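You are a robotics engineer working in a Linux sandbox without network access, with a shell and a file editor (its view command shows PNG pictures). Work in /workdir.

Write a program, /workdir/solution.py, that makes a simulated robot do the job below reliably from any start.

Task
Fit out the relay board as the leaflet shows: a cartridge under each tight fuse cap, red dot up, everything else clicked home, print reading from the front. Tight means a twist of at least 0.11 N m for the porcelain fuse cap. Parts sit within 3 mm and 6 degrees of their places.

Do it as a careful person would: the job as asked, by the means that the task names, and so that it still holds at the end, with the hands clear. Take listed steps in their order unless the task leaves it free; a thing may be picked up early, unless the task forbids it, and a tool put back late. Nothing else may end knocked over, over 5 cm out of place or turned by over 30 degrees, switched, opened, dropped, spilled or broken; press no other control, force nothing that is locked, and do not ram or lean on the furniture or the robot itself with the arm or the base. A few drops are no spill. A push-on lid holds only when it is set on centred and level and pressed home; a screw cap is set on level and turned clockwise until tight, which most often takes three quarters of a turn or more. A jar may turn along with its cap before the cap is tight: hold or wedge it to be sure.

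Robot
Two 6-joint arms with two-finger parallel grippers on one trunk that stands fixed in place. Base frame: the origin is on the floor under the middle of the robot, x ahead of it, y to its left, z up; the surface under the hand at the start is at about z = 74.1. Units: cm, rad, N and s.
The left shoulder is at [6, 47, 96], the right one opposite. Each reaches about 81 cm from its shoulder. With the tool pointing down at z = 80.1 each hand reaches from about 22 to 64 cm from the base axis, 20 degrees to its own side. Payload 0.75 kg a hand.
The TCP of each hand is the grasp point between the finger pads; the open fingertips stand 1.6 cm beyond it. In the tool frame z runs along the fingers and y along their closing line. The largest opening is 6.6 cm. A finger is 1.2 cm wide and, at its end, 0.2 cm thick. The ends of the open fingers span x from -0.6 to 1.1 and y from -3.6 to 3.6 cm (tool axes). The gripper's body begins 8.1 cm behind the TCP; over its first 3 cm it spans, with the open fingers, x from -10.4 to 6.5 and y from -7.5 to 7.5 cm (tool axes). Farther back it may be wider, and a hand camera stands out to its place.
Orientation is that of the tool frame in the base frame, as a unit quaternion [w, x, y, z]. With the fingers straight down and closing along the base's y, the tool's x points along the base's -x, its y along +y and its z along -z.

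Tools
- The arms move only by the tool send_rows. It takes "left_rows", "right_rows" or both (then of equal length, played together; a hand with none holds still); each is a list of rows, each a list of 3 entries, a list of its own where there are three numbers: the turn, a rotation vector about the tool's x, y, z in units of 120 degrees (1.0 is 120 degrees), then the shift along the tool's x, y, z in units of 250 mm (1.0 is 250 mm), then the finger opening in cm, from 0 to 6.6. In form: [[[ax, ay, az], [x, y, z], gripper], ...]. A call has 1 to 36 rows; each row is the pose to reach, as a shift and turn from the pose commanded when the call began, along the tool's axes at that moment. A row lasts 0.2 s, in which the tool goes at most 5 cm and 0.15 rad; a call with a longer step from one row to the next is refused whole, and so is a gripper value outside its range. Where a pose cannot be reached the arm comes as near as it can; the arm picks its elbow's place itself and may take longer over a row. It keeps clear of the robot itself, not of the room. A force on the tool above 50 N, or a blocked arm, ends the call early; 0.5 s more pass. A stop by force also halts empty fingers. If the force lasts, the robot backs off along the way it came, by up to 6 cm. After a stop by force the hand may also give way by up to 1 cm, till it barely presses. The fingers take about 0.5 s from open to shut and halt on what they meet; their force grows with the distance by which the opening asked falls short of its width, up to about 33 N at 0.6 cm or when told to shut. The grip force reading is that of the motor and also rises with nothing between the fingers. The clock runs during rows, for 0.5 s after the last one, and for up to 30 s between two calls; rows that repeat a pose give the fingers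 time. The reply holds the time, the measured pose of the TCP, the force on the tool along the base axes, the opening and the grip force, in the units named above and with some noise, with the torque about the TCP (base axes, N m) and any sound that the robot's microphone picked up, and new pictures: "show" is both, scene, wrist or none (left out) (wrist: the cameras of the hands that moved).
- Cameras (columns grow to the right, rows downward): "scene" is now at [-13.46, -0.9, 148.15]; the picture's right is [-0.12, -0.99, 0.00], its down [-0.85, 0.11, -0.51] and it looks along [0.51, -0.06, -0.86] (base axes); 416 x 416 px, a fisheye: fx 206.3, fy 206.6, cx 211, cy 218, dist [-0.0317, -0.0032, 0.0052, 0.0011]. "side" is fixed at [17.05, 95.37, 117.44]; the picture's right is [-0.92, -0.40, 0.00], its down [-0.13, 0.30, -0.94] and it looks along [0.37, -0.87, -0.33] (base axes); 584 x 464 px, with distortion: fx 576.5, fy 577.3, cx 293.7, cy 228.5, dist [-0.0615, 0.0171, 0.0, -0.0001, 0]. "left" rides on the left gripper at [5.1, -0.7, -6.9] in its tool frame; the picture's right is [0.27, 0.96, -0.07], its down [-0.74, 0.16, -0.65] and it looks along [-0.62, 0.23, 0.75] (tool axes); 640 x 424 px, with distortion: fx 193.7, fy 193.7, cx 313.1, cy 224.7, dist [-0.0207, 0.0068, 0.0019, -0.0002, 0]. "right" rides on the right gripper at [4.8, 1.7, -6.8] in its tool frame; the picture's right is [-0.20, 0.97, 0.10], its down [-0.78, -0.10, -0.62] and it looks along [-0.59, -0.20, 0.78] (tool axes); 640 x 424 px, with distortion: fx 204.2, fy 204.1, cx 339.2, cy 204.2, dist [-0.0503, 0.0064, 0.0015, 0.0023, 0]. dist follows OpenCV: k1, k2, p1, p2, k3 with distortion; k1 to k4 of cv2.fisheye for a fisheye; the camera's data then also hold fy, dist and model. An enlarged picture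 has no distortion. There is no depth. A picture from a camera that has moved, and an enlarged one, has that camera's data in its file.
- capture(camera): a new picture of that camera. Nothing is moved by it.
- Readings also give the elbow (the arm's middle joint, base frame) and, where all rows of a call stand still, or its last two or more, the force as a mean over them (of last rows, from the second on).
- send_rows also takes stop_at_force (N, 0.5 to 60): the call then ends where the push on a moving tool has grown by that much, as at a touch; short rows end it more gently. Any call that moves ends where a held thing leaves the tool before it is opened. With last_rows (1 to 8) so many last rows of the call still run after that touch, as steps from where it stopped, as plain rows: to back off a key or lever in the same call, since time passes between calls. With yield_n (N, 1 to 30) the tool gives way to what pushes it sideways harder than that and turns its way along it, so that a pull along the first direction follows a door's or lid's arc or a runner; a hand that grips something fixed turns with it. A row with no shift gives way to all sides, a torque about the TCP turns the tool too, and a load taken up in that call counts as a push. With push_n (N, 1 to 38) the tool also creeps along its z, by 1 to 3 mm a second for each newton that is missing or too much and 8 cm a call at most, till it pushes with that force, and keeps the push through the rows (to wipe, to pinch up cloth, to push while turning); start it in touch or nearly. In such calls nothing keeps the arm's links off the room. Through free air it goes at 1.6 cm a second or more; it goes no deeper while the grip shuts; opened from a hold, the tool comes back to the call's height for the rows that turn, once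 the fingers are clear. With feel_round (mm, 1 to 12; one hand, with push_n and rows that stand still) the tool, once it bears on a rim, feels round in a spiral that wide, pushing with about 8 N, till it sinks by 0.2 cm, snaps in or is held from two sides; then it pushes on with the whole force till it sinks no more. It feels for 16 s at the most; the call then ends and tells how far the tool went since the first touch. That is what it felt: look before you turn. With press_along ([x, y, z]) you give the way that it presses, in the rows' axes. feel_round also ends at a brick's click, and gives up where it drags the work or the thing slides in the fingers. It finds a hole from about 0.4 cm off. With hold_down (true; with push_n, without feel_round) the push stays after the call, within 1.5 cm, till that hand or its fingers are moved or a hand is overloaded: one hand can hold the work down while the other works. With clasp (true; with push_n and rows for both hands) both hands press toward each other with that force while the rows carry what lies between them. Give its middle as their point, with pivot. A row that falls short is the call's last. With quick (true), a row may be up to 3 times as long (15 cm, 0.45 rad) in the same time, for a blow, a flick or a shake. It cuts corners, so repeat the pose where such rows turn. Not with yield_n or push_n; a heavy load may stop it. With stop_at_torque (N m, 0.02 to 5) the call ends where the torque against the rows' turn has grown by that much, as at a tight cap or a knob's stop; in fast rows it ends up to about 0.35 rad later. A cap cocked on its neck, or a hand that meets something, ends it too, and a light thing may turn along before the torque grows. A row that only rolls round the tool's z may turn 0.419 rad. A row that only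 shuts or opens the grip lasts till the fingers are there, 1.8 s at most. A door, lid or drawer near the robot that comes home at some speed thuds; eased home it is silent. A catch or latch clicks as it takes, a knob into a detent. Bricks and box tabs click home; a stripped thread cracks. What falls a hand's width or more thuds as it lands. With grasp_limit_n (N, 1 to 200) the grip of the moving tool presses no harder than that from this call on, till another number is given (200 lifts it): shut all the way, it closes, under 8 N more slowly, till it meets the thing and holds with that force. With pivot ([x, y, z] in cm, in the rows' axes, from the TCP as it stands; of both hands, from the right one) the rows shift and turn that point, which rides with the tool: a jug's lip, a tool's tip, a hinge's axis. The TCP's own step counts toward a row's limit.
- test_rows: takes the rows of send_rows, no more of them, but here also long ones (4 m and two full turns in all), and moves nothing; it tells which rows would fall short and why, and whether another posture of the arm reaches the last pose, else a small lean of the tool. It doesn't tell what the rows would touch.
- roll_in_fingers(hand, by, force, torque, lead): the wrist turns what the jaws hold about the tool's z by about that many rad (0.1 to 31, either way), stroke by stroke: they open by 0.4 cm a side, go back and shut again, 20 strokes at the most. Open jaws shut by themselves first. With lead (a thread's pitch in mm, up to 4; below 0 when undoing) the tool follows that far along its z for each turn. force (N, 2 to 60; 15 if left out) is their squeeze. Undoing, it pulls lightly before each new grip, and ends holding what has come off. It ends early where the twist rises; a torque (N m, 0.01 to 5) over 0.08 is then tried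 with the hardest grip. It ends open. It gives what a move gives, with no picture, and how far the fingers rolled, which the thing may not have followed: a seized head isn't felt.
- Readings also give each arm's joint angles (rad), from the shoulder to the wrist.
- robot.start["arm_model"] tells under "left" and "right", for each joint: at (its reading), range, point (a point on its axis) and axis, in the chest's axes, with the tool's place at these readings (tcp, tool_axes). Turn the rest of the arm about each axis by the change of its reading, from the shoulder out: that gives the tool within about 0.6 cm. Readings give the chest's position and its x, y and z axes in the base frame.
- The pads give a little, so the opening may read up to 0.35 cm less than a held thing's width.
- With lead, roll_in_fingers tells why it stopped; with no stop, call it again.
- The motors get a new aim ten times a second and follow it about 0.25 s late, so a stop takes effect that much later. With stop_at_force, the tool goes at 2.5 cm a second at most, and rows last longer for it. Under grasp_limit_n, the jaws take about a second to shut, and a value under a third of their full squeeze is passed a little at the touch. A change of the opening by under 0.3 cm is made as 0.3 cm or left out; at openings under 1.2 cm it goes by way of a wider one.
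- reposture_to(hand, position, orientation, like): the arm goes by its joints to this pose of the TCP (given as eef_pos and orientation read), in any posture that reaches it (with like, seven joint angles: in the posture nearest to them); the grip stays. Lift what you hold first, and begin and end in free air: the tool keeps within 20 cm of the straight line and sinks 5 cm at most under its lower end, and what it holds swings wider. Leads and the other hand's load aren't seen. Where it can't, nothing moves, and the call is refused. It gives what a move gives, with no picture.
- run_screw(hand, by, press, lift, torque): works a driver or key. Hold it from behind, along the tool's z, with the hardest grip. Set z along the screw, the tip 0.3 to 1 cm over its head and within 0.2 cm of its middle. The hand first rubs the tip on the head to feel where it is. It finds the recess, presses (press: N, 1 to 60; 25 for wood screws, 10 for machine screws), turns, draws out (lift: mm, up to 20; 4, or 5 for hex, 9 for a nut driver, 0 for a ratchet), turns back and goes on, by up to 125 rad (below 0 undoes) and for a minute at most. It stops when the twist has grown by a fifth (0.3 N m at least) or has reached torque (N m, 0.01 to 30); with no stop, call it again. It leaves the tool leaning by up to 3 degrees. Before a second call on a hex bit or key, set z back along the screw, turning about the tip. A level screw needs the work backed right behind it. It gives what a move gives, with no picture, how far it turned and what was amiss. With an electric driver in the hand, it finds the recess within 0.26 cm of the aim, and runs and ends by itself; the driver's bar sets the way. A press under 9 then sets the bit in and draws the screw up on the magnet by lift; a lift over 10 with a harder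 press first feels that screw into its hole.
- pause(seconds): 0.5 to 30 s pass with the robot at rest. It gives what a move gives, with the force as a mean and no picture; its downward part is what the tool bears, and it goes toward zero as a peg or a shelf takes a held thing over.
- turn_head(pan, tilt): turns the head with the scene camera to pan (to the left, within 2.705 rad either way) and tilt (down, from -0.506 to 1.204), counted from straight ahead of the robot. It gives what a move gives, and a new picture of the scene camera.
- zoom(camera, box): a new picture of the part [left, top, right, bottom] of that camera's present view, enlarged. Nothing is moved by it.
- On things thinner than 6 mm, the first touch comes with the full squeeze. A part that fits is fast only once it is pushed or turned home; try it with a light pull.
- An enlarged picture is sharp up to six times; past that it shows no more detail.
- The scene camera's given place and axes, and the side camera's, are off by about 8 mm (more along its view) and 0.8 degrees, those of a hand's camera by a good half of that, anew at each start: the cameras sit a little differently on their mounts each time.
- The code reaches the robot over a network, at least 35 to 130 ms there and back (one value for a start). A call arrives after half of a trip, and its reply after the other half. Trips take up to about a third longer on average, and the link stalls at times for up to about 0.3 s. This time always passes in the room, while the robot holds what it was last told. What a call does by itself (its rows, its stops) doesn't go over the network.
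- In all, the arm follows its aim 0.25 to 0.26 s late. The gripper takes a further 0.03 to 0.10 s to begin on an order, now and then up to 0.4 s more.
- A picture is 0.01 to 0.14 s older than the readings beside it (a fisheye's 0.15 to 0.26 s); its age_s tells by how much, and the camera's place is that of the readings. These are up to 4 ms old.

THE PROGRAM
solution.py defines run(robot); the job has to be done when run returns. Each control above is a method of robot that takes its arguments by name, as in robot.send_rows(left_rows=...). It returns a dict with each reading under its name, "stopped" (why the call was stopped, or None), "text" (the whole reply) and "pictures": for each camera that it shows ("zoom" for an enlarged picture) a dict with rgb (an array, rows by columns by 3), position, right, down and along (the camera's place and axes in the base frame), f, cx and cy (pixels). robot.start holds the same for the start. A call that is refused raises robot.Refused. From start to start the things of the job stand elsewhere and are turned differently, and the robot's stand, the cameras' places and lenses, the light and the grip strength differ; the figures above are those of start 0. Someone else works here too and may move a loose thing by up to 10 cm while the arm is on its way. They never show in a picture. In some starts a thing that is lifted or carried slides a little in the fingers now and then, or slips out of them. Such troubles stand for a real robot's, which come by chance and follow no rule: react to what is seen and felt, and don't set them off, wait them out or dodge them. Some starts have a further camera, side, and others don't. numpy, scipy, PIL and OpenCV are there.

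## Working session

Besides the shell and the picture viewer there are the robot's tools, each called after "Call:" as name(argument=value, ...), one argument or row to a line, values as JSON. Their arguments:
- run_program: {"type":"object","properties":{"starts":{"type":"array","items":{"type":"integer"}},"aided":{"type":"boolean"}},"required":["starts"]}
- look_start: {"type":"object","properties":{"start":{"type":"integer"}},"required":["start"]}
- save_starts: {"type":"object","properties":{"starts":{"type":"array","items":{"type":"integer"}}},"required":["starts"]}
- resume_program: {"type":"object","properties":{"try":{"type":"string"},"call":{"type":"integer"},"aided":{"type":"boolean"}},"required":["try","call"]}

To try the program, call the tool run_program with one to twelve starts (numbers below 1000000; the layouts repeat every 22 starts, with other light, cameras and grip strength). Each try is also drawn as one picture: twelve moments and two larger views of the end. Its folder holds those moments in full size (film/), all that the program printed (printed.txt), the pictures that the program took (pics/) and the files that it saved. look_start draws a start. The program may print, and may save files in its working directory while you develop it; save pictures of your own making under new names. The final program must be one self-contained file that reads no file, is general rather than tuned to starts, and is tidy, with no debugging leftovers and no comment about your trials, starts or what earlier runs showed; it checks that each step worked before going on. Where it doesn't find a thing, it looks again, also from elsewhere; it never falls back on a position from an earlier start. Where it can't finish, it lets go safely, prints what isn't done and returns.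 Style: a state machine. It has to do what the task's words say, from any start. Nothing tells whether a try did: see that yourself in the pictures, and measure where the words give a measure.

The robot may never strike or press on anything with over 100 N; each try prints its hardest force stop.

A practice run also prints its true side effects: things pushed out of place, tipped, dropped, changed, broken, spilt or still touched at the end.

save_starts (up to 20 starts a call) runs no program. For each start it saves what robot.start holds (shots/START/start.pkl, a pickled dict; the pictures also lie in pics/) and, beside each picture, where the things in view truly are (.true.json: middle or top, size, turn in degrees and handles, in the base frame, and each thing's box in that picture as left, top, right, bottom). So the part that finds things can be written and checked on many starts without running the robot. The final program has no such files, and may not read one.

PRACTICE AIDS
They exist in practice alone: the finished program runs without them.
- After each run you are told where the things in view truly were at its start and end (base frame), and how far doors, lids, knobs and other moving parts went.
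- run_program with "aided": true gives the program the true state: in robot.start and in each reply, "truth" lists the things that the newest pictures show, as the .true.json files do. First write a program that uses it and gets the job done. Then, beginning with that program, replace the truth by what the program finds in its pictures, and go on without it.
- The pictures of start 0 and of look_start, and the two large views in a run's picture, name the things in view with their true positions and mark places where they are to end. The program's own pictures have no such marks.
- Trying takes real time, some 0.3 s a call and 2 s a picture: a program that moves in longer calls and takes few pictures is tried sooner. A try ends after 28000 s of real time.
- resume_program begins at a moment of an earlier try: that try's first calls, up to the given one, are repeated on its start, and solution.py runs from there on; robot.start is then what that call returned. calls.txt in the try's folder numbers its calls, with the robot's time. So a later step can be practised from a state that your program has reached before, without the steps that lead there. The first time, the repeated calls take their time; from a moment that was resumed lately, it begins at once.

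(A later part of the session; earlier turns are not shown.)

View /workdir/runs/033_start17/film.png

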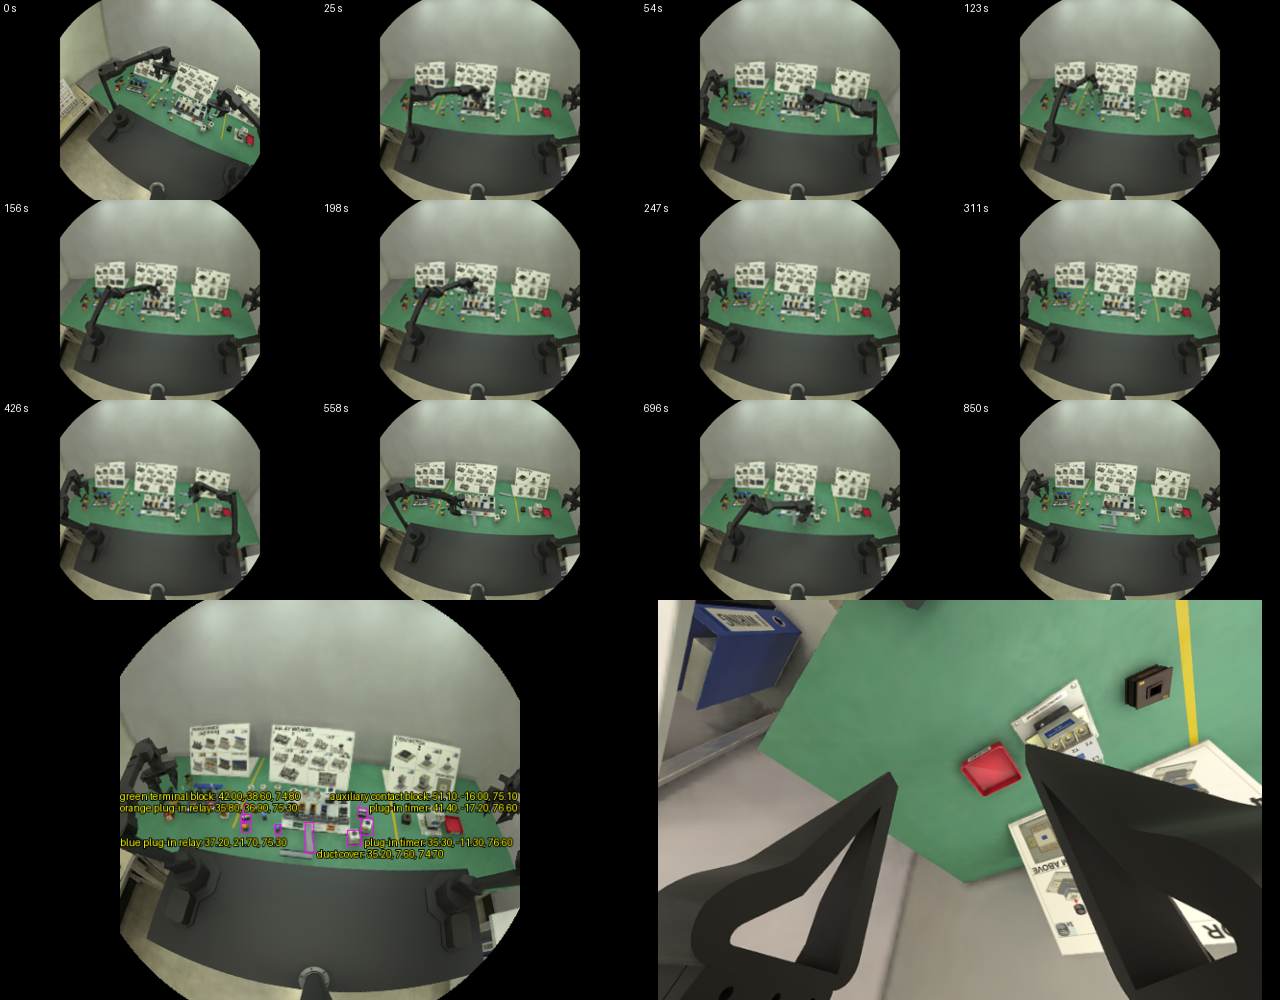

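View /workdir/tmp/m.png

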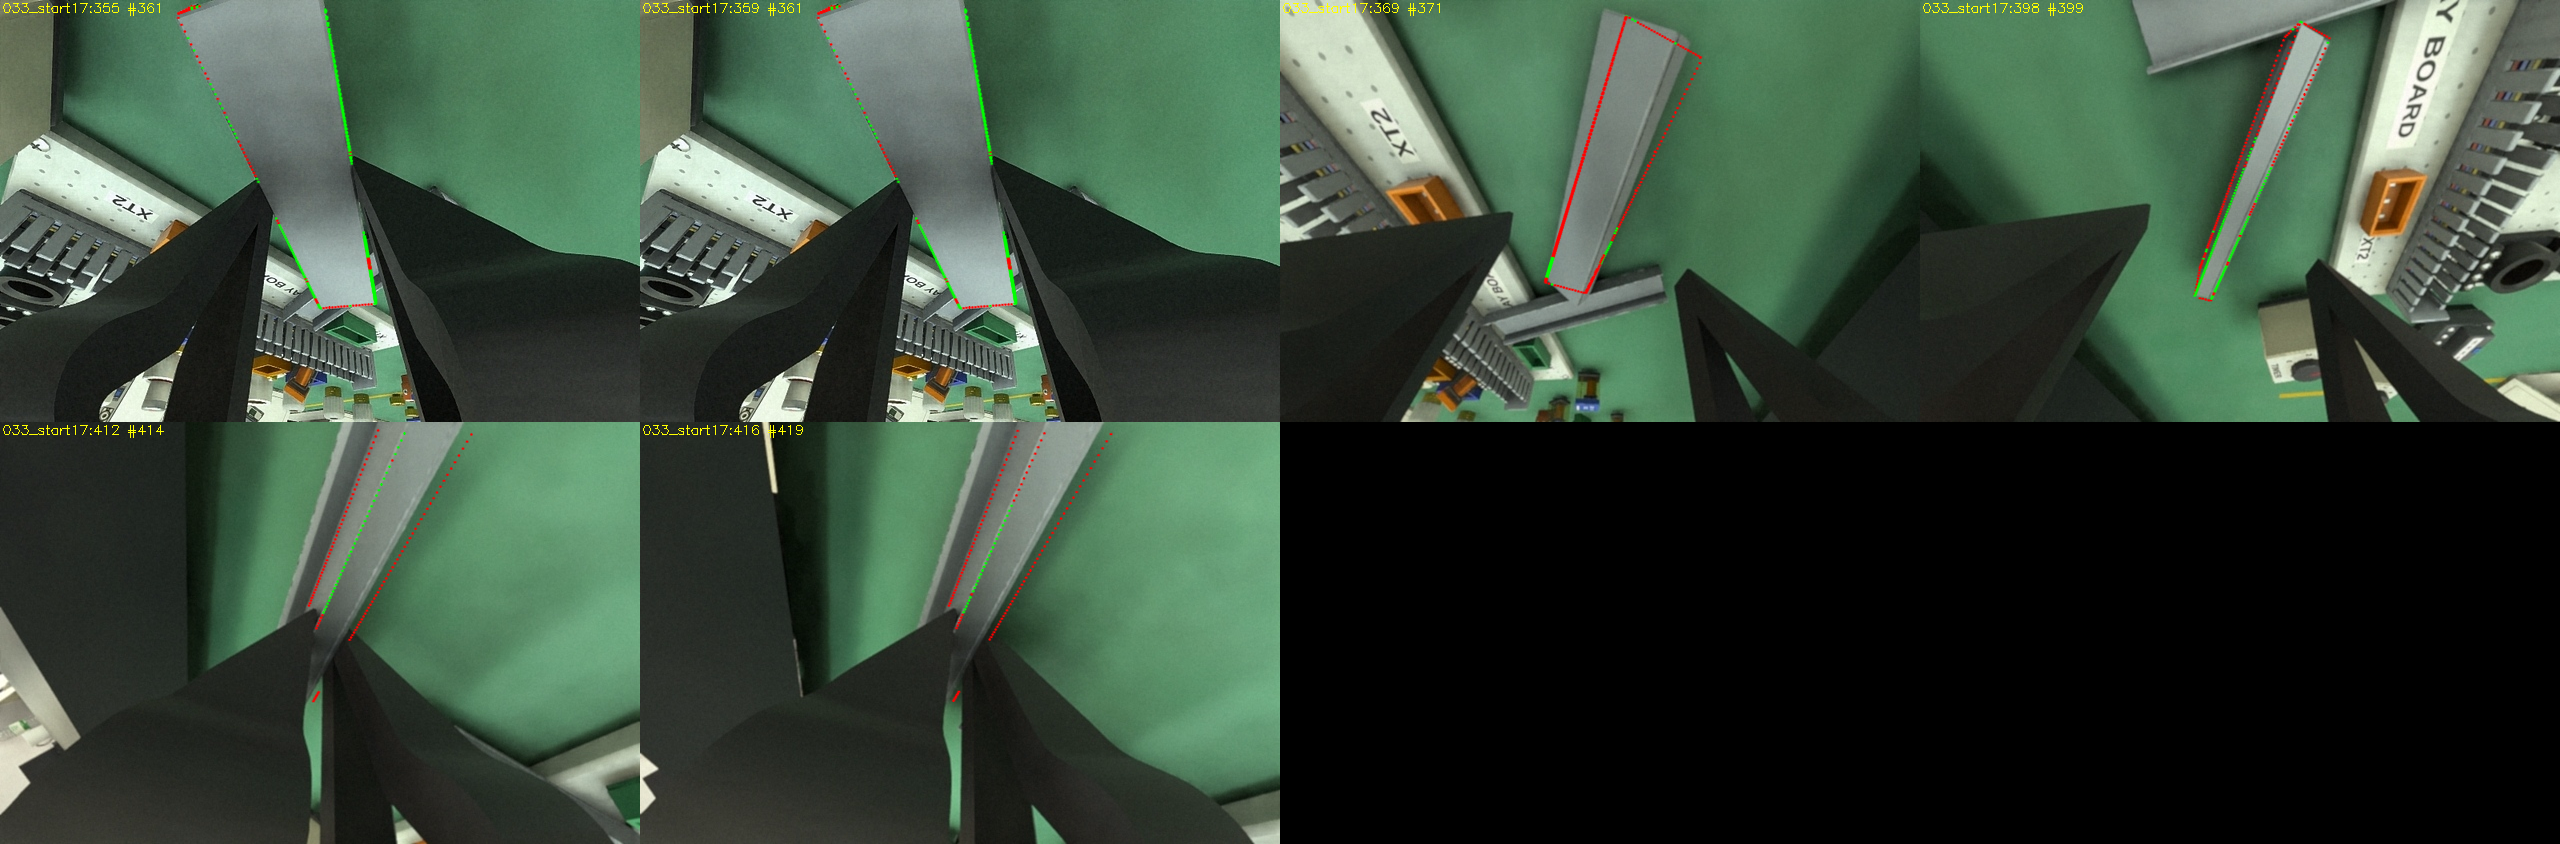

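```bash
cd /workdir && grep -n -A12 "def cover_shape" src/c*; head -4 runs/033_start17/log.txt | cut -c1-150; python - <<'E'
import sys;sys.path.insert(0,'dev')
from lib import *
for n in (303,345,392,435,452):
    S,j=job_at('033_start17',n);b=j.bench
    print(n,[(p.middle.round(1).tolist(),round(S.lean_of(p.place)/S.DEG),p.examinations) for p in b.loose(b.kinds[6])])
E
```

```text
158:def cover_shape():
159-    shape = Shape()
160-    length, width, top, wall = _(14.166), _(3.085), _(1.131), _(0.18)
161-    shape.box(length, width, top - wall, top, GREY)
162-    for side in (-1, 1):
163-        shape.box(length, wall, _(-0.016), top - wall, GREY, (0, side * (width - wall) / 2))
164-    shape.solid((-length / 2, -width / 2, 0), (length / 2, width / 2, top))
165-    return shape
166-
167-
168-def block(width, depth, height):
169-    shape = Shape()
170-    shape.box(width, depth, 0, height, BLACK)
   #1 capture: taken
   #2 capture: taken
#292 t558 r301 survey
 missing [('duct cover', np.int64(1))]
303 [([68.9, -21.8, 73.8], 0, 0)]
345 [([68.7, 14.0, 73.8], 0, 0), ([58.6, -23.1, 73.8], 0, 0)]
392 [([68.7, 14.0, 73.8], 0, 0)]
435 [([26.7, 12.1, 73.8], 0, 0), ([68.7, 14.0, 73.8], 0, 0)]
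452 [([26.4, 12.2, 74.0], 178, 1)]
```

```bash
cd /workdir; python tmp/p1.py 033_start17:452; python - <<'E'
import sys;sys.path.insert(0,'dev')
from lib import *
S,j=job_at('033_start17',452);b=j.bench;print({(k.name,s):v for (k,s),v in j.attempts.items()},j.searches.values())
p=b.loose(b.kinds[6])[0];ob=b.obstacles(p)
print([ (P[:3,3].round(0).tolist(),s.high[2].round(1)) for s,P in b.clutter if P[0,3]<45 and abs(P[1,3])<25])
E
cat > tmp/p7.py <<'E'
import sys;sys.path.insert(0,'/workdir/dev')
from lib import *
from multiprocessing import Pool
S=module('h')
def one(r):
    d=[d for d in snaps(r,S) if hasattr(d,'tiles') and not hasattr(d,'fingers')][0];b=bench_of(d,S);V=d.get();k=b.kinds[6]
    true=[p.middle for p in b.loose(k)];b.parts=[p for p in b.parts if p.kind is not k]
    spots=[S.shift(x,y,b.table) for x,y in S.CELLS if b.off_board((x,y,b.table))>-7]
    M=b.find_parts(V,k,spots,30,b.things())
    dist=lambda P,t:np.linalg.norm(P[:2,3]-t[:2])
    T=[max([s for s,P in M if dist(P,t)<2],default=0) for t in true];F=[(s,P) for s,P in M if all(dist(P,t)>8 for t in true)][0]
    return '%s T %s F %.2f @%.0f,%.0f'%(r[-2:],' '.join('%.2f'%t for t in T),F[0],*F[1][:2,3])
print(' | '.join(Pool(2).map(one,[os.path.basename(r) for r in sorted(glob.glob('runs/02[89]*'))],1)))
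E
timeout 550 python tmp/p7.py
```

```text
033_start17:452 duct cover {'reach': 2808} [] None
{('duct cover', (-7.5, -6.6)): 8} dict_values([2])
[]
35 T 1.86 1.58 F 1.25 @72,-33 | 36 T 1.74 1.71 F 1.28 @70,-47 | 37 T 1.91 1.77 F 1.36 @73,56 | 38 T 1.85 1.62 F 1.21 @75,51 | 39 T 1.88 1.72 F 1.28 @69,-37 | 40 T 1.87 1.73 F 1.20 @75,55 | 41 T 1.80 1.68 F 1.33 @76,-30 | 42 T 1.84 1.70 F 1.40 @68,52 | 43 T 1.84 1.68 F 1.24 @69,23 | 44 T 1.90 1.81 F 1.26 @74,55 | 45 T 1.80 1.67 F 1.25 @73,-31 | 46 T 1.88 1.73 F 1.25 @69,14 | 47 T 1.86 1.76 F 1.34 @74,-32 | 48 T 1.87 1.71 F 1.32 @71,-35 | 49 T 1.86 1.86 F 1.27 @69,-46 | 50 T 1.75 1.73 F 1.33 @74,-35 | 51 T 1.71 1.61 F 1.23 @74,52 | 52 T 1.73 1.68 F 1.26 @72,-6 | 53 T 1.76 1.75 F 1.24 @75,-31 | 54 T 1.85 1.67 F 1.29 @72,52 | 55 T 1.82 1.69 F 1.25 @67,-34 | 56 T 1.85 1.69 F 1.27 @69,24
```

```bash
cd /workdir && python - <<'E'
import sys;sys.path.insert(0,'dev')
from ed import *
edfun('g','tippings','''
def tippings(part, picks, sequels, obstacles):
    """Moves that stand a flat part on an edge, leaning so that it tips onto a free spot when it is let go."""
    picks = {(pick[1].arm, pick[1].pose[:3, :3].tobytes()): pick for pick in picks[::-1] if np.isfinite(pick[0])}.values()
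    for spot in free_spots(part.kind, [np.eye(4)], obstacles):
        sequel = move_to(spot, part, sequels, obstacles).cost
        for lean, axis in itertools.product((35, 60), ((1, 0, 0), (-1, 0, 0), (0, 1, 0), (0, -1, 0))):
            edge = part.kind.shape.high * np.cross(axis, (0, 0, 1))
            move = move_to(spot @ pose(edge, lean * DEG * np.array(axis)) @ pose(-edge), part, picks, obstacles)
            yield dataclasses.replace(move, cost=move.cost + sequel + lean * norm(edge) / 60, purpose="tip")
''')
ed('g','''        moves += tippings(part, picks, obstacles)''','''        sequels = [(0, grasp, None) for grasp in grasps_of(kind.holds[:1], [0], arms, bench.scale)]
        moves += tippings(part, picks, sequels, obstacles)''')
ed('g','(0, 0.5, 1.0)) if width','(0, 0.45, 0.85)) if width')
ed('g','(np.abs(offset) < shape.high - shape.middle - 0.2).all()','(np.abs(offset) < np.maximum(shape.high - shape.middle - 0.2, 0.9)).all()')
ed('f','''    @property
    def is_round(self):''','''    @property
    def handicap(self):
        """How much better a match has to be, since any straight edge is rather like a slender part."""
        return 0.25 * self.is_slender

    @property
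    def is_round(self):''')
ed('f','if score > CERTAIN and self.missing(kind)','if score > CERTAIN + kind.handicap and self.missing(kind)')
ed('h','''        bench, matches, handicap = self.bench, [(0, None)], 0.25 * kind.is_slender
''','''        bench, matches = self.bench, [(0, None)]
''')
ed('h','CERTAIN + handicap','CERTAIN + kind.handicap')
ed('h','LIKELY + handicap','LIKELY + kind.handicap')
edfun('h','search','''
    def search(self):
        """Looks for a missing part with the hand cameras: where the bench has changed, then all over it."""
        bench, kind = self.bench, self.wanted
        lost_at = bench.lost_at.pop(kind, bench.board[:3, 3])
        if self.examine(kind, sorted(bench.changes(), key=lambda points: norm(points[0] - lost_at))):
            return self.choose
        for cell in sorted((np.r_[cell, bench.table] for cell in CELLS), key=lambda cell: norm(cell - lost_at)):
            views, spots = self.look_at(cell, CELL_RADIUS + 5), [pose(cell) @ rest for rest in kind.rests()]
            for score, place in bench.find_parts(views, kind, spots, 10, self.surroundings())[:1] if views else ():
                if score > LIKELY + kind.handicap and self.examine(kind, [[apply(place, kind.shape.middle)]]):
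                    return self.choose
        return self.choose
''')
edfun('h','choose','''
    def choose(self):
        """Plans the next move for the first open seat. A part that got lost, or lies on the board, goes first."""
        bench = self.bench
        for kind, seat in self.open_seats():
            is_empty = kind.fastening == "thread" and not any(part.seat == seat for part in bench.parts)
            if self.attempts[kind, seat] >= ATTEMPTS or is_empty:
                continue
            self.wanted, self.seat = kind, seat
            if bench.missing(kind) and kind in bench.lost_at:
                return self.search
            moves = [move for part in bench.loose(kind) if (move := plan_move(bench, self.arms, part, seat))]
            if not moves and self.searches[kind] < SEARCHES:
                self.searches[kind] += 1
                return self.search if bench.missing(kind) else self.doubt
            clearings = (move for part in bench.loose(kind) for move in plan_clearing(bench, self.arms, part) if move)
            on_board = [move for move in moves if bench.off_board(move.part.middle) < 0]
            if move := cheapest(on_board or moves) or next(clearings, None):
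                self.attempts[kind, seat] += 1
                self.move, self.searches[kind] = move, 0
                return self.inspect
        return self.finish

    def doubt(self):
        """None of the parts wanted can be taken: they may not be what, or where, they seemed to be."""
        for part in self.bench.loose(self.wanted):
            self.bench.forget(part)
            self.examine(part.kind, [[part.middle]], part)
        return self.survey
''')
E
grep -A1 "inspect duct cover" runs/02[89]*/log.txt | grep seen | grep -v sure | awk '{printf "%.1f\n",$3}' | sort -n | uniq -c | tr '\n' ' '; python tmp/p6.py; python tmp/p1.py 033_start17:452; python tmp/p3.py 029_start51:1060 029_start53:1000 029_start54:1010 | grep -A1 -e '->' | cut -c1-120
```

```text
      1 0.6       1 1.1       3 1.3       9 1.4      29 1.5      50 1.6      28 1.7       6 1.8 63,34:t8 60,-32:t7 31,38:t7 29,22:t7 34,40:t7 38,-22:t7 41,-18:t7 32,45:t7 28,18:t7 63,47:t8 60,48:t7 30,48:t7
58,44:t15 49,37:t15 37,-12:t15 64,44:s11t15 48,-18:s9t15 32,22:t15 27,7:s10t15 31,-2:s9t15 54,-28:t17 56,43:t15 27,-29:t15 28,14:t21
033_start17:452 duct cover {'reach': 2808} [] ('stage', np.float64(12.565445381075326))
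  -> ('stage', np.float64(9.510597723067589), array([-1.  ,  0.  ,  0.  , 74.41])) 8.7s
   cost 9.5 g 7.3 w 2.8 slack 0.23 skew 27 left room 0.28 [-0.76  0.   -0.2 ] [-0.26 -0.33 -0.91]
--
  -> ('stage', np.float64(7.820421304389052), array([ 1.  ,  0.  ,  0.  , 75.63])) 9.5s
   cost 7.8 g 5.0 w 4.2 slack 0.00 skew 16 left room 0.46 [ 0.77 -0.32  0.  ] [-0.26  0.17 -0.95]
--
  -> ('stage', np.float64(10.225808128115254), array([-1.  ,  0.  ,  0.  , 75.76])) 8.3s
   cost 10.2 g 7.7 w 3.8 slack 0.23 skew 25 left room 0.29 [-0.76  0.69  0.  ] [-0.    0.34 -0.94]
--
  -> ('stage', np.float64(9.807336643685442), array([ 0.  , -1.  ,  0.  , 76.03])) 8.5s
   cost 9.8 g 7.2 w 3.8 slack 0.14 skew 23 left room 0.47 [-0.56 -0.83  0.  ] [-0.26  0.17 -0.95]
```

```bash
cd /workdir && python dev/build.py dev/dbg.py dev/only.py 027_start17:289
```

```text
(no output)
```

Call:
resume_program(
  try="027_start17",
  call=289,
)

```text
start 17: the program ran to its end; ended at 2025 s after 566 calls; force stops 0; side effects: none; picture: runs/034_start17/film.png
truly, at the start (base frame, cm): fuse cartridge middle [48.1, 23.5, 75.8], turned -101.0 degrees; fuse cartridge middle [52.8, 24.6, 75.8], turned -79.0 degrees; fuse cartridge middle [48.5, 30.4, 75.8], turned -56.0 degrees; porcelain fuse cap middle [61.8, 26.8, 75.3], turned -84.0 degrees; porcelain fuse cap middle [61.2, 34.8, 75.3], turned -49.0 degrees; porcelain fuse cap middle [60.5, 41.5, 75.3], turned 6.0 degrees; blue plug-in relay middle [37.2, 21.7, 75.3], turned 76.0 degrees; orange plug-in relay middle [32.1, 16.9, 75.3], turned -83.0 degrees; orange plug-in relay middle [35.8, 36.9, 75.3], turned 178.0 degrees; blue plug-in relay middle [43.2, 29.6, 75.3], turned 120.0 degrees; plug-in timer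 middle [35.3, -11.3, 76.6], turned -81.0 degrees; plug-in timer middle [41.4, -17.2, 76.6], turned -109.0 degrees; auxiliary contact block middle [51.1, -16.0, 75.1], turned -94.0 degrees; green terminal block middle [42.0, 38.6, 74.8], turned -75.0 degrees; orange terminal block middle [47.1, 35.2, 74.8], turned -3.0 degrees; duct cover middle [59.2, -24.7, 73.9], turned -69.0 degrees
truly, at the end (base frame, cm): fuse cartridge middle [58.6, 6.2, 77.7], turned 6.0 degrees; fuse cartridge middle [49.1, 45.3, 74.3], turned -76.0 degrees; fuse cartridge middle [58.7, 12.0, 77.7], turned -113.0 degrees; porcelain fuse cap middle [61.8, 26.8, 75.3], turned -84.0 degrees; porcelain fuse cap middle [61.2, 34.8, 75.3], turned -49.0 degrees; porcelain fuse cap middle [60.5, 41.5, 75.3], turned 6.0 degrees; blue plug-in relay middle [37.2, 21.7, 75.3], turned 76.0 degrees; orange plug-in relay middle [47.8, 15.2, 76.8], turned 131.0 degrees; orange plug-in relay middle [35.8, 36.9, 75.3], turned 178.0 degrees; blue plug-in relay middle [43.2, 29.6, 75.3], turned 120.0 degrees; plug-in timer middle [35.3, -11.3, 76.6], turned -81.0 degrees; plug-in timer middle [41.4, -17.2, 76.6], turned -109.0 degrees; auxiliary contact block middle [51.1, -16.0, 75.1], turned -94.0 degrees; green terminal block middle [42.0, 38.6, 74.8], turned -75.0 degrees; orange terminal block middle [47.1, 35.2, 74.8], turned -3.0 degrees; duct cover middle [31.6, -17.9, 73.9], turned 119.0 degrees
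Not done: duct cover 1 of 2.
Not done: duct cover 2 of 2.
```

```bash
cd /workdir && grep -E "inspect|hold|SETBACK|VERD|ident|seen|search|survey|doubt|Error" runs/034_start17/log.txt | cut -c1-120 | head -70
```

```text
#292 t558 r293 survey
#303 t563 r311 search
  ident 1.36 duct cover [33.02  7.38 74.8 ] [35.37  7.75 74.58] lean 174
  ident 1.29 duct cover [48.49 14.45 77.5 ] [44.86  9.66 78.93] lean 67
  ident 0.27 duct cover [ 53.44 -31.71  74.8 ] [ 52.49 -34.1   75.87] lean 46
  ident 0.42 duct cover [48.42 44.65 74.8 ] [46.72 41.82 77.99] lean 26
  ident 0.54 duct cover [69.21 43.06 74.8 ] [72.94 48.33 73.48] lean 1
#329 t759 r544 inspect duct cover stage left cost 10.81 tilt 5 [35.32  7.75]
  seen 1.48 [-0.8 -0.3 0.1 -0.0 -0.0 0.3] sure, lean 174
  hold [-0.0 0.2 -0.2 -0.0 0.1 0.0] 0.55 0.54 w 2.92 3.01
  hold [0.2 -0.2 -0.2 0.0 -0.0 -0.0] 0.56 0.56 w 2.92 3.01
#345 t817 r580 inspect duct cover stage left cost 11.89 tilt 5 [32.  6.]
  seen 1.51 [-0.4 -0.4 0.0 -0.0 0.0 0.1] lean 180
SETBACK stopped in row 9 (left hand): the held thing left the tool; the commanded pose is now the measured one
#355 t833 r589 survey
#366 t839 r608 search
  ident 1.51 duct cover [31.71  6.4  74.8 ] [32.08  6.28 73.88] lean 175
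#372 t875 r652 inspect duct cover stage right cost 13.14 tilt 25 [32.12  6.3 ]
  seen 1.36 [0.0 1.9 0.1 -0.1 0.0 0.1] sure, lean 175
  hold [1.9 0.5 2.5 0.3 0.2 0.0] 0.60 0.79 w 2.97 3.01
  hold [0.0 -0.5 -0.2 0.2 0.0 -0.0] 0.79 0.75 w 2.97 3.01
#394 t937 r693 inspect duct cover stage right cost 11.89 tilt 5 [ 32. -18.]
  seen 1.35 [-1.1 3.5 -0.0 0.0 -0.0 -0.7] lean 180
  hold [-0.1 0.1 -0.3 -0.0 0.2 -0.0] 0.76 0.74 w 2.92 3.01
  hold [0.2 -0.3 0.2 0.1 0.0 0.1] 0.71 0.73 w 2.92 3.01
#414 t963 r715 inspect duct cover stage right cost 11.89 tilt 5 [ 32. -18.]
  seen 1.45 [0.0 1.7 0.0 0.0 -0.0 -0.3] lean 180
  hold [0.1 -0.2 0.6 0.1 -0.1 -0.2] 0.70 0.74 w 2.90 3.01
  hold [0.2 0.1 0.1 0.1 0.1 0.1] 0.69 0.70 w 2.90 3.01
#432 t986 r734 inspect duct cover stage right cost 11.89 tilt 5 [ 32. -18.]
  seen 1.41 [-0.5 0.7 -0.0 0.0 -0.0 -0.4] lean 180
  hold [0.1 0.1 -0.2 0.0 0.2 0.2] 0.73 0.74 w 2.90 3.01
  hold [0.1 -0.2 -0.1 0.0 0.1 -0.1] 0.72 0.70 w 2.90 3.01
#448 t1008 r752 inspect duct cover stage right cost 11.89 tilt 5 [ 32. -18.]
  seen 1.33 [-0.8 4.1 0.0 -0.0 -0.0 0.6] lean 180
  hold [-0.2 0.1 0.2 0.1 -0.4 -0.2] 0.69 0.69 w 2.92 3.01
  hold [-0.1 0.3 0.3 0.1 -0.2 -0.1] 0.67 0.65 w 2.92 3.01
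#473 t1037 r774 inspect duct cover stage right cost 11.89 tilt 5 [ 32. -18.]
  seen 1.37 [0.8 2.4 0.0 0.0 -0.0 -0.1] lean 180
  hold [0.1 0.3 -0.3 0.0 0.2 -0.2] 0.66 0.66 w 2.90 3.01
  hold [-0.2 -0.2 -0.3 0.0 0.0 0.0] 0.73 0.69 w 2.90 3.01
#493 t1063 r794 inspect duct cover stage right cost 11.89 tilt 5 [ 32. -18.]
  seen 1.33 [0.9 3.1 0.0 0.0 -0.0 0.2] lean 180
  hold [-0.0 0.0 -0.2 0.0 0.0 -0.2] 0.71 0.71 w 2.92 3.01
  hold [0.1 0.3 0.0 0.1 0.1 -0.0] 0.67 0.70 w 2.92 3.01
#514 t1089 r814 inspect duct cover stage right cost 11.89 tilt 5 [ 32. -18.]
  seen 1.35 [0.3 1.7 0.0 0.0 -0.0 0.1] lean 180
  hold [-0.2 0.1 -0.1 0.0 -0.4 0.3] 0.70 0.75 w 2.90 3.01
  hold [0.2 -0.1 0.0 0.0 -0.1 -0.1] 0.70 0.71 w 2.90 3.01
#530 t1111 r833 inspect duct cover stage right cost 11.89 tilt 5 [ 32. -18.]
  seen 1.48 [0.1 -8.2 -0.0 0.0 0.0 -0.5] lean 180
#532 t1114 r837 inspect duct cover stage right cost 11.90 tilt 5 [ 31.24 -18.43]
  seen 1.36 [0.4 1.4 -0.0 0.0 -0.0 0.6] lean 180
  hold [0.0 -0.1 -0.1 0.0 0.0 0.5] 0.72 0.76 w 2.90 3.01
  hold [0.1 0.2 -0.0 0.0 -0.2 -0.1] 0.70 0.68 w 2.90 3.01
#547 t1135 r853 inspect duct cover stage right cost 11.89 tilt 5 [ 32. -18.]
  seen 1.42 [0.4 3.1 0.0 0.0 -0.0 -0.3] lean 180
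  hold [-0.2 0.4 -0.1 0.0 -0.3 0.2] 0.67 0.69 w 2.92 3.01
  hold [-0.1 -0.1 -0.0 0.1 -0.0 -0.1] 0.69 0.70 w 2.92 3.01
#568 t1161 r871 inspect duct cover stage right cost 11.89 tilt 5 [ 32. -18.]
  seen 1.44 [0.6 2.6 0.0 0.0 -0.0 0.2] lean 180
  hold [-0.1 0.1 -0.3 0.0 -0.1 0.3] 0.71 0.76 w 2.90 3.01
  hold [0.1 -0.3 -0.3 0.0 0.2 -0.0] 0.77 0.69 w 2.90 3.01
#583 t1182 r886 inspect duct cover stage right cost 11.89 tilt 5 [ 32. -18.]
  seen 1.47 [0.4 -1.1 0.0 0.0 -0.0 1.1] lean 180
  hold [-0.2 0.2 -0.1 0.1 -0.3 0.6] 0.67 0.74 w 2.92 3.01
  hold [0.0 -0.0 0.0 0.0 -0.1 0.0] 0.68 0.76 w 2.92 3.01
#598 t1203 r901 inspect duct cover stage right cost 11.89 tilt 5 [ 32. -18.]
  seen 1.32 [0.8 1.4 -0.0 -0.0 -0.0 0.1] lean 180
  hold [-0.1 0.2 -0.3 0.0 0.1 0.1] 0.72 0.70 w 2.90 3.01
```

```bash
cd /workdir; cat > tmp/p8.py <<'E'
import sys;sys.path.insert(0,'dev')
from lib import *
import collections
S,j=job_at('034_start17',int(sys.argv[1]));b=j.bench
p=[p for p in b.loose(b.kinds[6]) if p.has_fallen][0];ob=b.obstacles(p);k=p.kind;print(p.middle,b.table,b.scale)
G=S.side_grasps(k,range(-175,180,10),j.arms,b.scale);P=[x for x in S.best_picks(p,G,ob) if np.isfinite(x[0])]
print(collections.Counter((g.arm.name,int(round(np.arcsin((p.place@sp@g.pose)[2,0])/S.DEG))) for c,g,sp in P))
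for g in G:
  for sp in k.spins:
    T=p.place@sp@g.pose
    if g.arm.name=='right' and T[2,2]<0 and .5<abs(T[2,0])<.75 and S.apply(g.pose,S.PAD)[2]<0:
        q=g.arm.backward(T);print(T[2,0].round(2),'f %.2f b %.2f'%(ob.clearance(S.apply(T,S.finger_points(round(g.width+.8,1))),1),ob.clearance(S.apply(T,S.body_points(g.arm)),1.8)),q,S.strain(g.arm,T,g.width+.8,ob))
E
python tmp/p8.py 414
```

```text
[ 32.   -18.    73.86] 73.2972024538836 0.9728589062663513
Counter({('right', 5): 9, ('right', -5): 9, ('right', 35): 9, ('right', 15): 9, ('right', 25): 9, ('right', -15): 9, ('right', -25): 9, ('right', -35): 9, ('right', -45): 9})
-0.57 f -0.52 b 1.17 [ 1.06  0.72  1.7  -0.49  1.17  2.54] inf
-0.57 f 0.17 b 1.80 [ 0.5   0.59  2.01  1.02  0.82 -2.29] 3.288796501667519
-0.71 f -0.52 b -0.40 [ 1.11  0.81  1.61 -0.57  1.33  2.61] inf
-0.71 f 0.20 b 0.98 [ 0.43  0.66  2.    1.16  0.95 -2.48] 4.465817621617748
0.71 f 0.31 b -0.06 [0.42 0.67 1.99 1.16 0.96 0.66] inf
0.71 f -0.53 b -0.65 [ 1.12  0.83  1.6  -0.57  1.33 -0.53] inf
0.57 f 0.27 b 1.80 [0.49 0.6  2.01 1.02 0.82 0.84] 2.486609914754112
0.57 f -0.60 b 0.32 [ 1.07  0.74  1.69 -0.49  1.17 -0.6 ] inf
-0.57 f -0.55 b 0.72 [ 1.04  0.71  1.74 -0.51  1.14  2.53] inf
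-0.57 f 0.17 b 1.06 [ 0.54  0.59  2.01  1.04  0.8  -2.28] 4.404688641783247
-0.71 f -0.59 b 0.16 [ 1.09  0.8   1.65 -0.59  1.3   2.61] inf
-0.71 f 0.20 b 0.92 [ 0.46  0.66  2.    1.19  0.94 -2.47] 4.6517224041777325
0.71 f 0.31 b -0.06 [0.39 0.68 1.99 1.13 0.97 0.65] inf
0.71 f -0.41 b -0.93 [ 1.14  0.84  1.56 -0.55  1.36 -0.53] inf
0.57 f 0.27 b 1.80 [0.46 0.6  2.01 1.   0.83 0.82] 2.486609914754112
0.57 f -0.50 b 0.04 [ 1.09  0.75  1.66 -0.47  1.19 -0.59] inf
-0.57 f -0.44 b 0.62 [ 1.09  0.74  1.67 -0.47  1.19  2.54] inf
-0.57 f 0.17 b 1.80 [ 0.47  0.59  2.01  1.    0.83 -2.31] 3.2887790158553822
-0.71 f -0.57 b -0.40 [ 1.14  0.83  1.58 -0.55  1.35  2.61] inf
-0.71 f 0.20 b 0.98 [ 0.4   0.67  1.99  1.14  0.97 -2.48] 4.465817621617748
0.71 f 0.31 b -0.06 [0.45 0.67 2.   1.19 0.94 0.66] inf
0.71 f -0.55 b -0.06 [ 1.1   0.81  1.64 -0.58  1.3  -0.53] inf
0.57 f 0.27 b 1.17 [0.53 0.6  2.01 1.04 0.8  0.85] 3.3029433452783503
0.57 f -0.60 b 0.58 [ 1.05  0.72  1.72 -0.5   1.15 -0.6 ] inf
-0.57 f -0.52 b 1.17 [ 1.06  0.72  1.7  -0.49  1.17  2.54] inf
-0.57 f 0.17 b 1.80 [ 0.5   0.59  2.01  1.02  0.82 -2.29] 3.288796501667519
-0.71 f -0.52 b -0.40 [ 1.11  0.81  1.61 -0.57  1.33  2.61] inf
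-0.71 f 0.20 b 0.98 [ 0.43  0.66  2.    1.16  0.95 -2.48] 4.465817621617748
0.71 f 0.31 b -0.06 [0.42 0.67 1.99 1.16 0.96 0.66] inf
0.71 f -0.53 b -0.65 [ 1.12  0.83  1.6  -0.57  1.33 -0.53] inf
0.57 f 0.27 b 1.80 [0.49 0.6  2.01 1.02 0.82 0.84] 2.486609914754112
0.57 f -0.60 b 0.32 [ 1.07  0.74  1.69 -0.49  1.17 -0.6 ] inf
-0.57 f -0.55 b 0.72 [ 1.04  0.71  1.74 -0.51  1.14  2.53] inf
-0.57 f 0.17 b 1.06 [ 0.54  0.59  2.01  1.04  0.8  -2.28] 4.404688641783247
-0.71 f -0.59 b 0.16 [ 1.09  0.8   1.65 -0.59  1.3   2.61] inf
-0.71 f 0.20 b 0.92 [ 0.46  0.66  2.    1.19  0.94 -2.47] 4.6517224041777325
0.71 f 0.31 b -0.06 [0.39 0.68 1.99 1.13 0.97 0.65] inf
0.71 f -0.41 b -0.93 [ 1.14  0.84  1.56 -0.55  1.36 -0.53] inf
0.57 f 0.27 b 1.80 [0.46 0.6  2.01 1.   0.83 0.82] 2.486609914754112
0.57 f -0.50 b 0.04 [ 1.09  0.75  1.66 -0.47  1.19 -0.59] inf
-0.57 f -0.44 b 0.62 [ 1.09  0.74  1.67 -0.47  1.19  2.54] inf
-0.57 f 0.17 b 1.80 [ 0.47  0.59  2.01  1.    0.83 -2.31] 3.2887790158553822
-0.71 f -0.57 b -0.40 [ 1.14  0.83  1.58 -0.55  1.35  2.61] inf
-0.71 f 0.20 b 0.98 [ 0.4   0.67  1.99  1.14  0.97 -2.48] 4.465817621617748
0.71 f 0.31 b -0.06 [0.45 0.67 2.   1.19 0.94 0.66] inf
0.71 f -0.55 b -0.06 [ 1.1   0.81  1.64 -0.58  1.3  -0.53] inf
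0.57 f 0.27 b 1.17 [0.53 0.6  2.01 1.04 0.8  0.85] 3.3029433452783503
0.57 f -0.60 b 0.58 [ 1.05  0.72  1.72 -0.5   1.15 -0.6 ] inf
-0.57 f -0.52 b 1.17 [ 1.06  0.72  1.7  -0.49  1.17  2.54] inf
-0.57 f 0.17 b 1.80 [ 0.5   0.59  2.01  1.02  0.82 -2.29] 3.288796501667519
-0.71 f -0.52 b -0.40 [ 1.11  0.81  1.61 -0.57  1.33  2.61] inf
-0.71 f 0.20 b 0.98 [ 0.43  0.66  2.    1.16  0.95 -2.48] 4.465817621617748
0.71 f 0.31 b -0.06 [0.42 0.67 1.99 1.16 0.96 0.66] inf
0.71 f -0.53 b -0.65 [ 1.12  0.83  1.6  -0.57  1.33 -0.53] inf
0.57 f 0.27 b 1.80 [0.49 0.6  2.01 1.02 0.82 0.84] 2.486609914754112
0.57 f -0.60 b 0.32 [ 1.07  0.74  1.69 -0.49  1.17 -0.6 ] inf
-0.57 f -0.55 b 0.72 [ 1.04  0.71  1.74 -0.51  1.14  2.53] inf
-0.57 f 0.17 b 1.06 [ 0.54  0.59  2.01  1.04  0.8  -2.28] 4.404688641783247
-0.71 f -0.59 b 0.16 [ 1.09  0.8   1.65 -0.59  1.3   2.61] inf
-0.71 f 0.20 b 0.92 [ 0.46  0.66  2.    1.19  0.94 -2.47] 4.6517224041777325
0.71 f 0.31 b -0.06 [0.39 0.68 1.99 1.13 0.97 0.65] inf
0.71 f -0.41 b -0.93 [ 1.14  0.84  1.56 -0.55  1.36 -0.53] inf
0.57 f 0.27 b 1.80 [0.46 0.6  2.01 1.   0.83 0.82] 2.486609914754112
0.57 f -0.50 b 0.04 [ 1.09  0.75  1.66 -0.47  1.19 -0.59] inf
-0.57 f -0.44 b 0.62 [ 1.09  0.74  1.67 -0.47  1.19  2.54] inf
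-0.57 f 0.17 b 1.80 [ 0.47  0.59  2.01  1.    0.83 -2.31] 3.2887790158553822
-0.71 f -0.57 b -0.40 [ 1.14  0.83  1.58 -0.55  1.35  2.61] inf
-0.71 f 0.20 b 0.98 [ 0.4   0.67  1.99  1.14  0.97 -2.48] 4.465817621617748
0.71 f 0.31 b -0.06 [0.45 0.67 2.   1.19 0.94 0.66] inf
0.71 f -0.55 b -0.06 [ 1.1   0.81  1.64 -0.58  1.3  -0.53] inf
0.57 f 0.27 b 1.17 [0.53 0.6  2.01 1.04 0.8  0.85] 3.3029433452783503
0.57 f -0.60 b 0.58 [ 1.05  0.72  1.72 -0.5   1.15 -0.6 ] inf
```

```bash
cd /workdir && python - <<'E'
import sys;sys.path.insert(0,'dev')
from ed import *
ed('g','itertools.product((35, 60), ((1','itertools.product((40, 60, 70), ((1')
edfun('g','side_grasps','''
def side_grasps(kind, tilts, arms, scale):
    """Grasps all over a part's sides, for one that has fallen."""
    shape, holds = kind.shape, [dataclasses.replace(hold, cost=0.5) for hold in kind.holds[:4]]
    sides = shape.points[shape.points[:, 1] > shape.high[1] - 0.11, 2] / scale
    low, high, farthest = (-0.2, 1.25, 3.0) if kind.is_slender else (sides.min() + 0.45, sides.max() - 0.25, 1.3)
    for hold, along, up in itertools.product(kind.holds[:4], (0, -1, 1), (0, 0.35, 0.7, 1)):
        room = 0.5 if kind.is_round else np.clip(shape.high[int(hold.yaw % 180 > 0)] / scale - 0.5, 0.5, farthest)
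        cost = abs(along) + 5 * (up - 0.55) ** 2
        holds.append(Hold(hold.yaw, hold.width, along * room, low + up * (high - low), cost))
    return grasps_of(holds, tilts, arms, scale, 0)
''')
E
python - <<'E'
import sys;sys.path.insert(0,'/workdir/dev')
from lib import *
for n in (329,345,414):
    S,j=job_at('034_start17',n);b=j.bench
    p=[p for p in b.loose(b.kinds[6]) if p.has_fallen][0];t=time.time();m=S.plan_righting(b,j.arms,p)
    print(n,m.purpose,m.grasp.arm.name,'%.1f'%m.cost,m.goal[:3,3],'%.0f'%(S.lean_of(m.goal)/S.DEG),m.start[2,:3],(m.goal@m.grasp.pose)[2],'%.0fs'%(time.time()-t))
E
python tmp/p6.py; python dev/build.py dev/dbg.py dev/only.py 027_start17:289
```

```text
329 tip left 13.3 [29.73 -3.93 79.77] 70 [ 0.49 -0.01 -0.87] [-0.97 -0.   -0.26 80.13] 1s
345 tip right 16.6 [ 28.07 -21.73  79.77] 70 [ 0.42  0.   -0.91] [-1.    0.   -0.09 80.02] 1s
414 tip right 14.0 [ 28.07 -21.73  79.77] 70 [ 0.57  0.   -0.82] [-0.97  0.   -0.26 80.13] 1s
63,34:t7 60,-32:t7 31,38:t7 29,22:t7 34,40:t7 38,-22:t7 41,-18:t7 32,45:t7 28,18:t7 63,47:t7 60,48:t7 30,48:t7
58,44:t13 49,37:t13 37,-12:t13 64,44:t18 48,-18:t15 32,22:t13 27,7:s9t14 31,-2:s9t13 54,-28:t13 56,43:t13 27,-29:t13 28,14:t14
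```

Call:
resume_program(
  try="027_start17",
  call=289,
)

```text
start 17: the program ran to its end; ended at 1938 s after 914 calls; force stops 0; side effects: none; picture: runs/035_start17/film.png
truly, at the start (base frame, cm): fuse cartridge middle [48.1, 23.5, 75.8], turned -101.0 degrees; fuse cartridge middle [52.8, 24.6, 75.8], turned -79.0 degrees; fuse cartridge middle [48.5, 30.4, 75.8], turned -56.0 degrees; porcelain fuse cap middle [61.8, 26.8, 75.3], turned -84.0 degrees; porcelain fuse cap middle [61.2, 34.8, 75.3], turned -49.0 degrees; porcelain fuse cap middle [60.5, 41.5, 75.3], turned 6.0 degrees; blue plug-in relay middle [37.2, 21.7, 75.3], turned 76.0 degrees; orange plug-in relay middle [32.1, 16.9, 75.3], turned -83.0 degrees; orange plug-in relay middle [35.8, 36.9, 75.3], turned 178.0 degrees; blue plug-in relay middle [43.2, 29.6, 75.3], turned 120.0 degrees; plug-in timer middle [35.3, -11.3, 76.6], turned -81.0 degrees; plug-in timer middle [41.4, -17.2, 76.6], turned -109.0 degrees; auxiliary contact block middle [51.1, -16.0, 75.1], turned -94.0 degrees; green terminal block middle [42.0, 38.6, 74.8], turned -75.0 degrees; orange terminal block middle [47.1, 35.2, 74.8], turned -3.0 degrees; duct cover middle [59.2, -24.7, 73.9], turned -69.0 degrees
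truly, at the end (base frame, cm): fuse cartridge middle [58.6, 6.2, 77.7], turned 6.0 degrees; fuse cartridge middle [49.1, 45.3, 74.3], turned -76.0 degrees; fuse cartridge middle [58.7, 12.0, 77.7], turned -113.0 degrees; porcelain fuse cap middle [61.8, 26.8, 75.3], turned -84.0 degrees; porcelain fuse cap middle [61.2, 34.8, 75.3], turned -49.0 degrees; porcelain fuse cap middle [60.5, 41.5, 75.3], turned 6.0 degrees; blue plug-in relay middle [37.2, 21.7, 75.3], turned 76.0 degrees; orange plug-in relay middle [47.7, 15.4, 76.8], turned 141.0 degrees; orange plug-in relay middle [35.8, 36.9, 75.3], turned 178.0 degrees; blue plug-in relay middle [43.2, 29.6, 75.3], turned 120.0 degrees; plug-in timer middle [35.3, -11.3, 76.6], turned -81.0 degrees; plug-in timer middle [41.4, -17.2, 76.6], turned -109.0 degrees; auxiliary contact block middle [51.1, -16.0, 75.1], turned -94.0 degrees; green terminal block middle [42.0, 38.6, 74.8], turned -75.0 degrees; orange terminal block middle [47.1, 35.2, 74.8], turned -3.0 degrees; duct cover middle [44.2, -2.0, 76.9], turned 89.0 degrees
Not done: duct cover 1 of 2.
```

```bash
cd /workdir && grep -E "inspect|hold|SETBACK|VERD|ident|seen|search|survey|doubt|Error" runs/035_start17/log.txt | cut -c1-110 | sed -n 8,60p
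```

```text
#329 t761 r281 inspect duct cover tip left cost 13.46 tilt 35 [35.43  7.77]
  seen 1.39 [0.1 -0.2 0.7 0.1 0.2 -0.9] sure, lean 174
  hold [0.7 0.2 -0.6 -0.5 -0.8 -0.0] 0.61 0.84 w 2.92 3.01
  hold [-0.3 -0.0 0.0 -0.3 0.2 -0.1] 0.58 0.79 w 2.92 3.01
#345 t820 r322 survey
#356 t827 r338 inspect duct cover fit left cost 1.32 tilt 5 [30.85 -2.84]
  seen 1.71 [-0.9 1.0 -0.0 -0.0 -0.0 0.2] lean 0
  hold [-0.1 -0.7 -0.1 0.0 0.2 0.1] 0.84 0.89 w 2.92 3.01
  hold [0.1 0.2 0.4 0.1 -0.0 -0.2] 0.72 0.79 w 2.92 3.01
  hold [-1.6 -0.3 0.3 0.2 7.9 0.4] 0.60 0.84 w 2.92 3.01
  hold [-1.0 0.6 0.0 0.4 2.7 0.2] 0.51 0.80 w 2.92 3.01
  hold [1.2 0.2 -0.2 0.5 2.1 -0.0] 0.70 0.99 w 2.94 3.01
  hold [0.0 -0.0 0.0 0.1 0.0 0.1] 0.98 0.98 w 2.94 3.01
#421 t917 r424 inspect duct cover fit left cost 1.32 tilt 5 [32. 24.]
  seen 1.69 [0.4 -2.2 -0.0 0.0 -0.0 -0.1] lean 0
  hold [-1.2 -0.6 1.1 0.1 0.2 0.1] 0.61 0.76 w 2.92 3.01
  hold [0.0 0.1 -0.1 0.0 -0.1 -0.0] 0.86 0.87 w 2.92 3.01
  hold [1.6 -0.1 0.4 0.2 -4.0 0.4] 0.51 0.81 w 2.94 3.01
  hold [0.2 0.1 -0.0 0.0 -0.7 0.1] 0.82 0.85 w 2.94 3.01
  hold [0.1 0.2 -1.1 0.3 -4.2 0.0] 0.72 0.98 w 2.94 3.01
  hold [-0.0 -0.0 -0.3 0.1 0.0 0.1] 0.98 0.98 w 2.94 3.01
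#472 t991 r500 inspect duct cover fit left cost 2.06 tilt 25 [32. 24.]
  seen 1.58 [-1.4 1.1 -0.0 -0.0 0.0 0.2] lean 0
  hold [-0.1 -0.5 0.2 0.1 0.3 -0.2] 0.78 0.77 w 2.94 3.01
  hold [-0.2 0.1 0.1 0.1 -0.0 -0.1] 0.73 0.74 w 2.94 3.01
  hold [-0.0 0.1 0.4 -0.0 0.5 0.1] 0.71 0.70 w 2.92 3.01
  hold [0.0 0.3 0.1 -0.2 -0.1 0.5] 0.49 0.54 w 2.92 3.01
  hold [-0.2 -0.7 0.4 -0.0 0.3 0.2] 0.83 0.78 w 2.94 3.01
  hold [0.1 0.1 -0.1 0.1 -0.1 -0.2] 0.86 0.84 w 2.94 3.01
#537 t1080 r588 inspect duct cover fit left cost 2.25 tilt 15 [32. 24.]
  seen 1.62 [-0.1 -1.0 -0.0 0.0 -0.0 -0.1] lean 0
  hold [0.9 -0.1 0.3 -0.1 -0.1 -0.0] 0.60 0.75 w 2.92 3.01
  hold [-0.4 -0.1 0.1 -0.0 0.0 -0.0] 0.72 0.71 w 2.92 3.01
  hold [0.3 0.1 1.4 0.1 -5.1 0.0] 0.37 0.84 w 2.92 3.01
  hold [1.2 0.0 1.6 0.1 -5.0 0.0] 0.52 0.81 w 2.92 3.01
  hold [0.4 -0.3 2.0 0.2 -4.5 0.3] 0.66 0.95 w 2.94 3.01
  hold [0.2 0.2 0.0 0.1 -0.0 0.0] 0.97 1.00 w 2.94 3.01
#596 t1152 r667 inspect duct cover fit left cost 2.31 tilt 0 [32. 24.]
  seen 1.65 [0.1 -0.2 -0.0 0.0 -0.0 0.2] lean 0
  hold [0.1 0.1 0.3 0.0 -0.2 -0.2] 0.60 0.70 w 2.92 3.01
  hold [-0.1 0.2 -1.2 0.0 -0.9 0.1] 0.59 0.72 w 2.92 3.01
  hold [0.1 0.1 0.2 0.0 0.1 0.0] 0.71 0.73 w 2.92 3.01
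  hold [0.1 -0.2 0.2 0.0 -0.1 -0.1] 0.74 0.76 w 2.92 3.01
  hold [-0.4 -0.8 -1.0 0.2 5.7 0.4] 0.40 0.95 w 2.92 3.01
  hold [-0.2 0.3 -0.2 0.0 0.0 -0.0] 0.95 0.97 w 2.92 3.01
#656 t1231 r751 inspect duct cover fit left cost 2.67 tilt -5 [32. 24.]
  seen 1.67 [-0.1 -0.8 -0.0 0.0 -0.0 -0.2] lean 0
  hold [-0.1 -0.3 0.3 0.1 0.1 -0.1] 0.90 0.89 w 2.92 3.01
  hold [0.2 -0.2 0.0 0.1 0.1 0.2] 0.86 0.82 w 2.92 3.01
  hold [0.5 0.3 1.6 0.1 -4.4 0.4] 0.51 0.76 w 2.92 3.01
  hold [-0.4 0.5 -0.2 0.1 -6.1 -0.7] 0.61 0.81 w 2.94 3.01
  hold [1.7 -0.6 4.0 0.5 -5.0 0.3] 0.73 0.95 w 2.94 3.01
  hold [0.2 0.2 -0.0 0.1 -0.1 -0.0] 0.95 0.95 w 2.94 3.01
```

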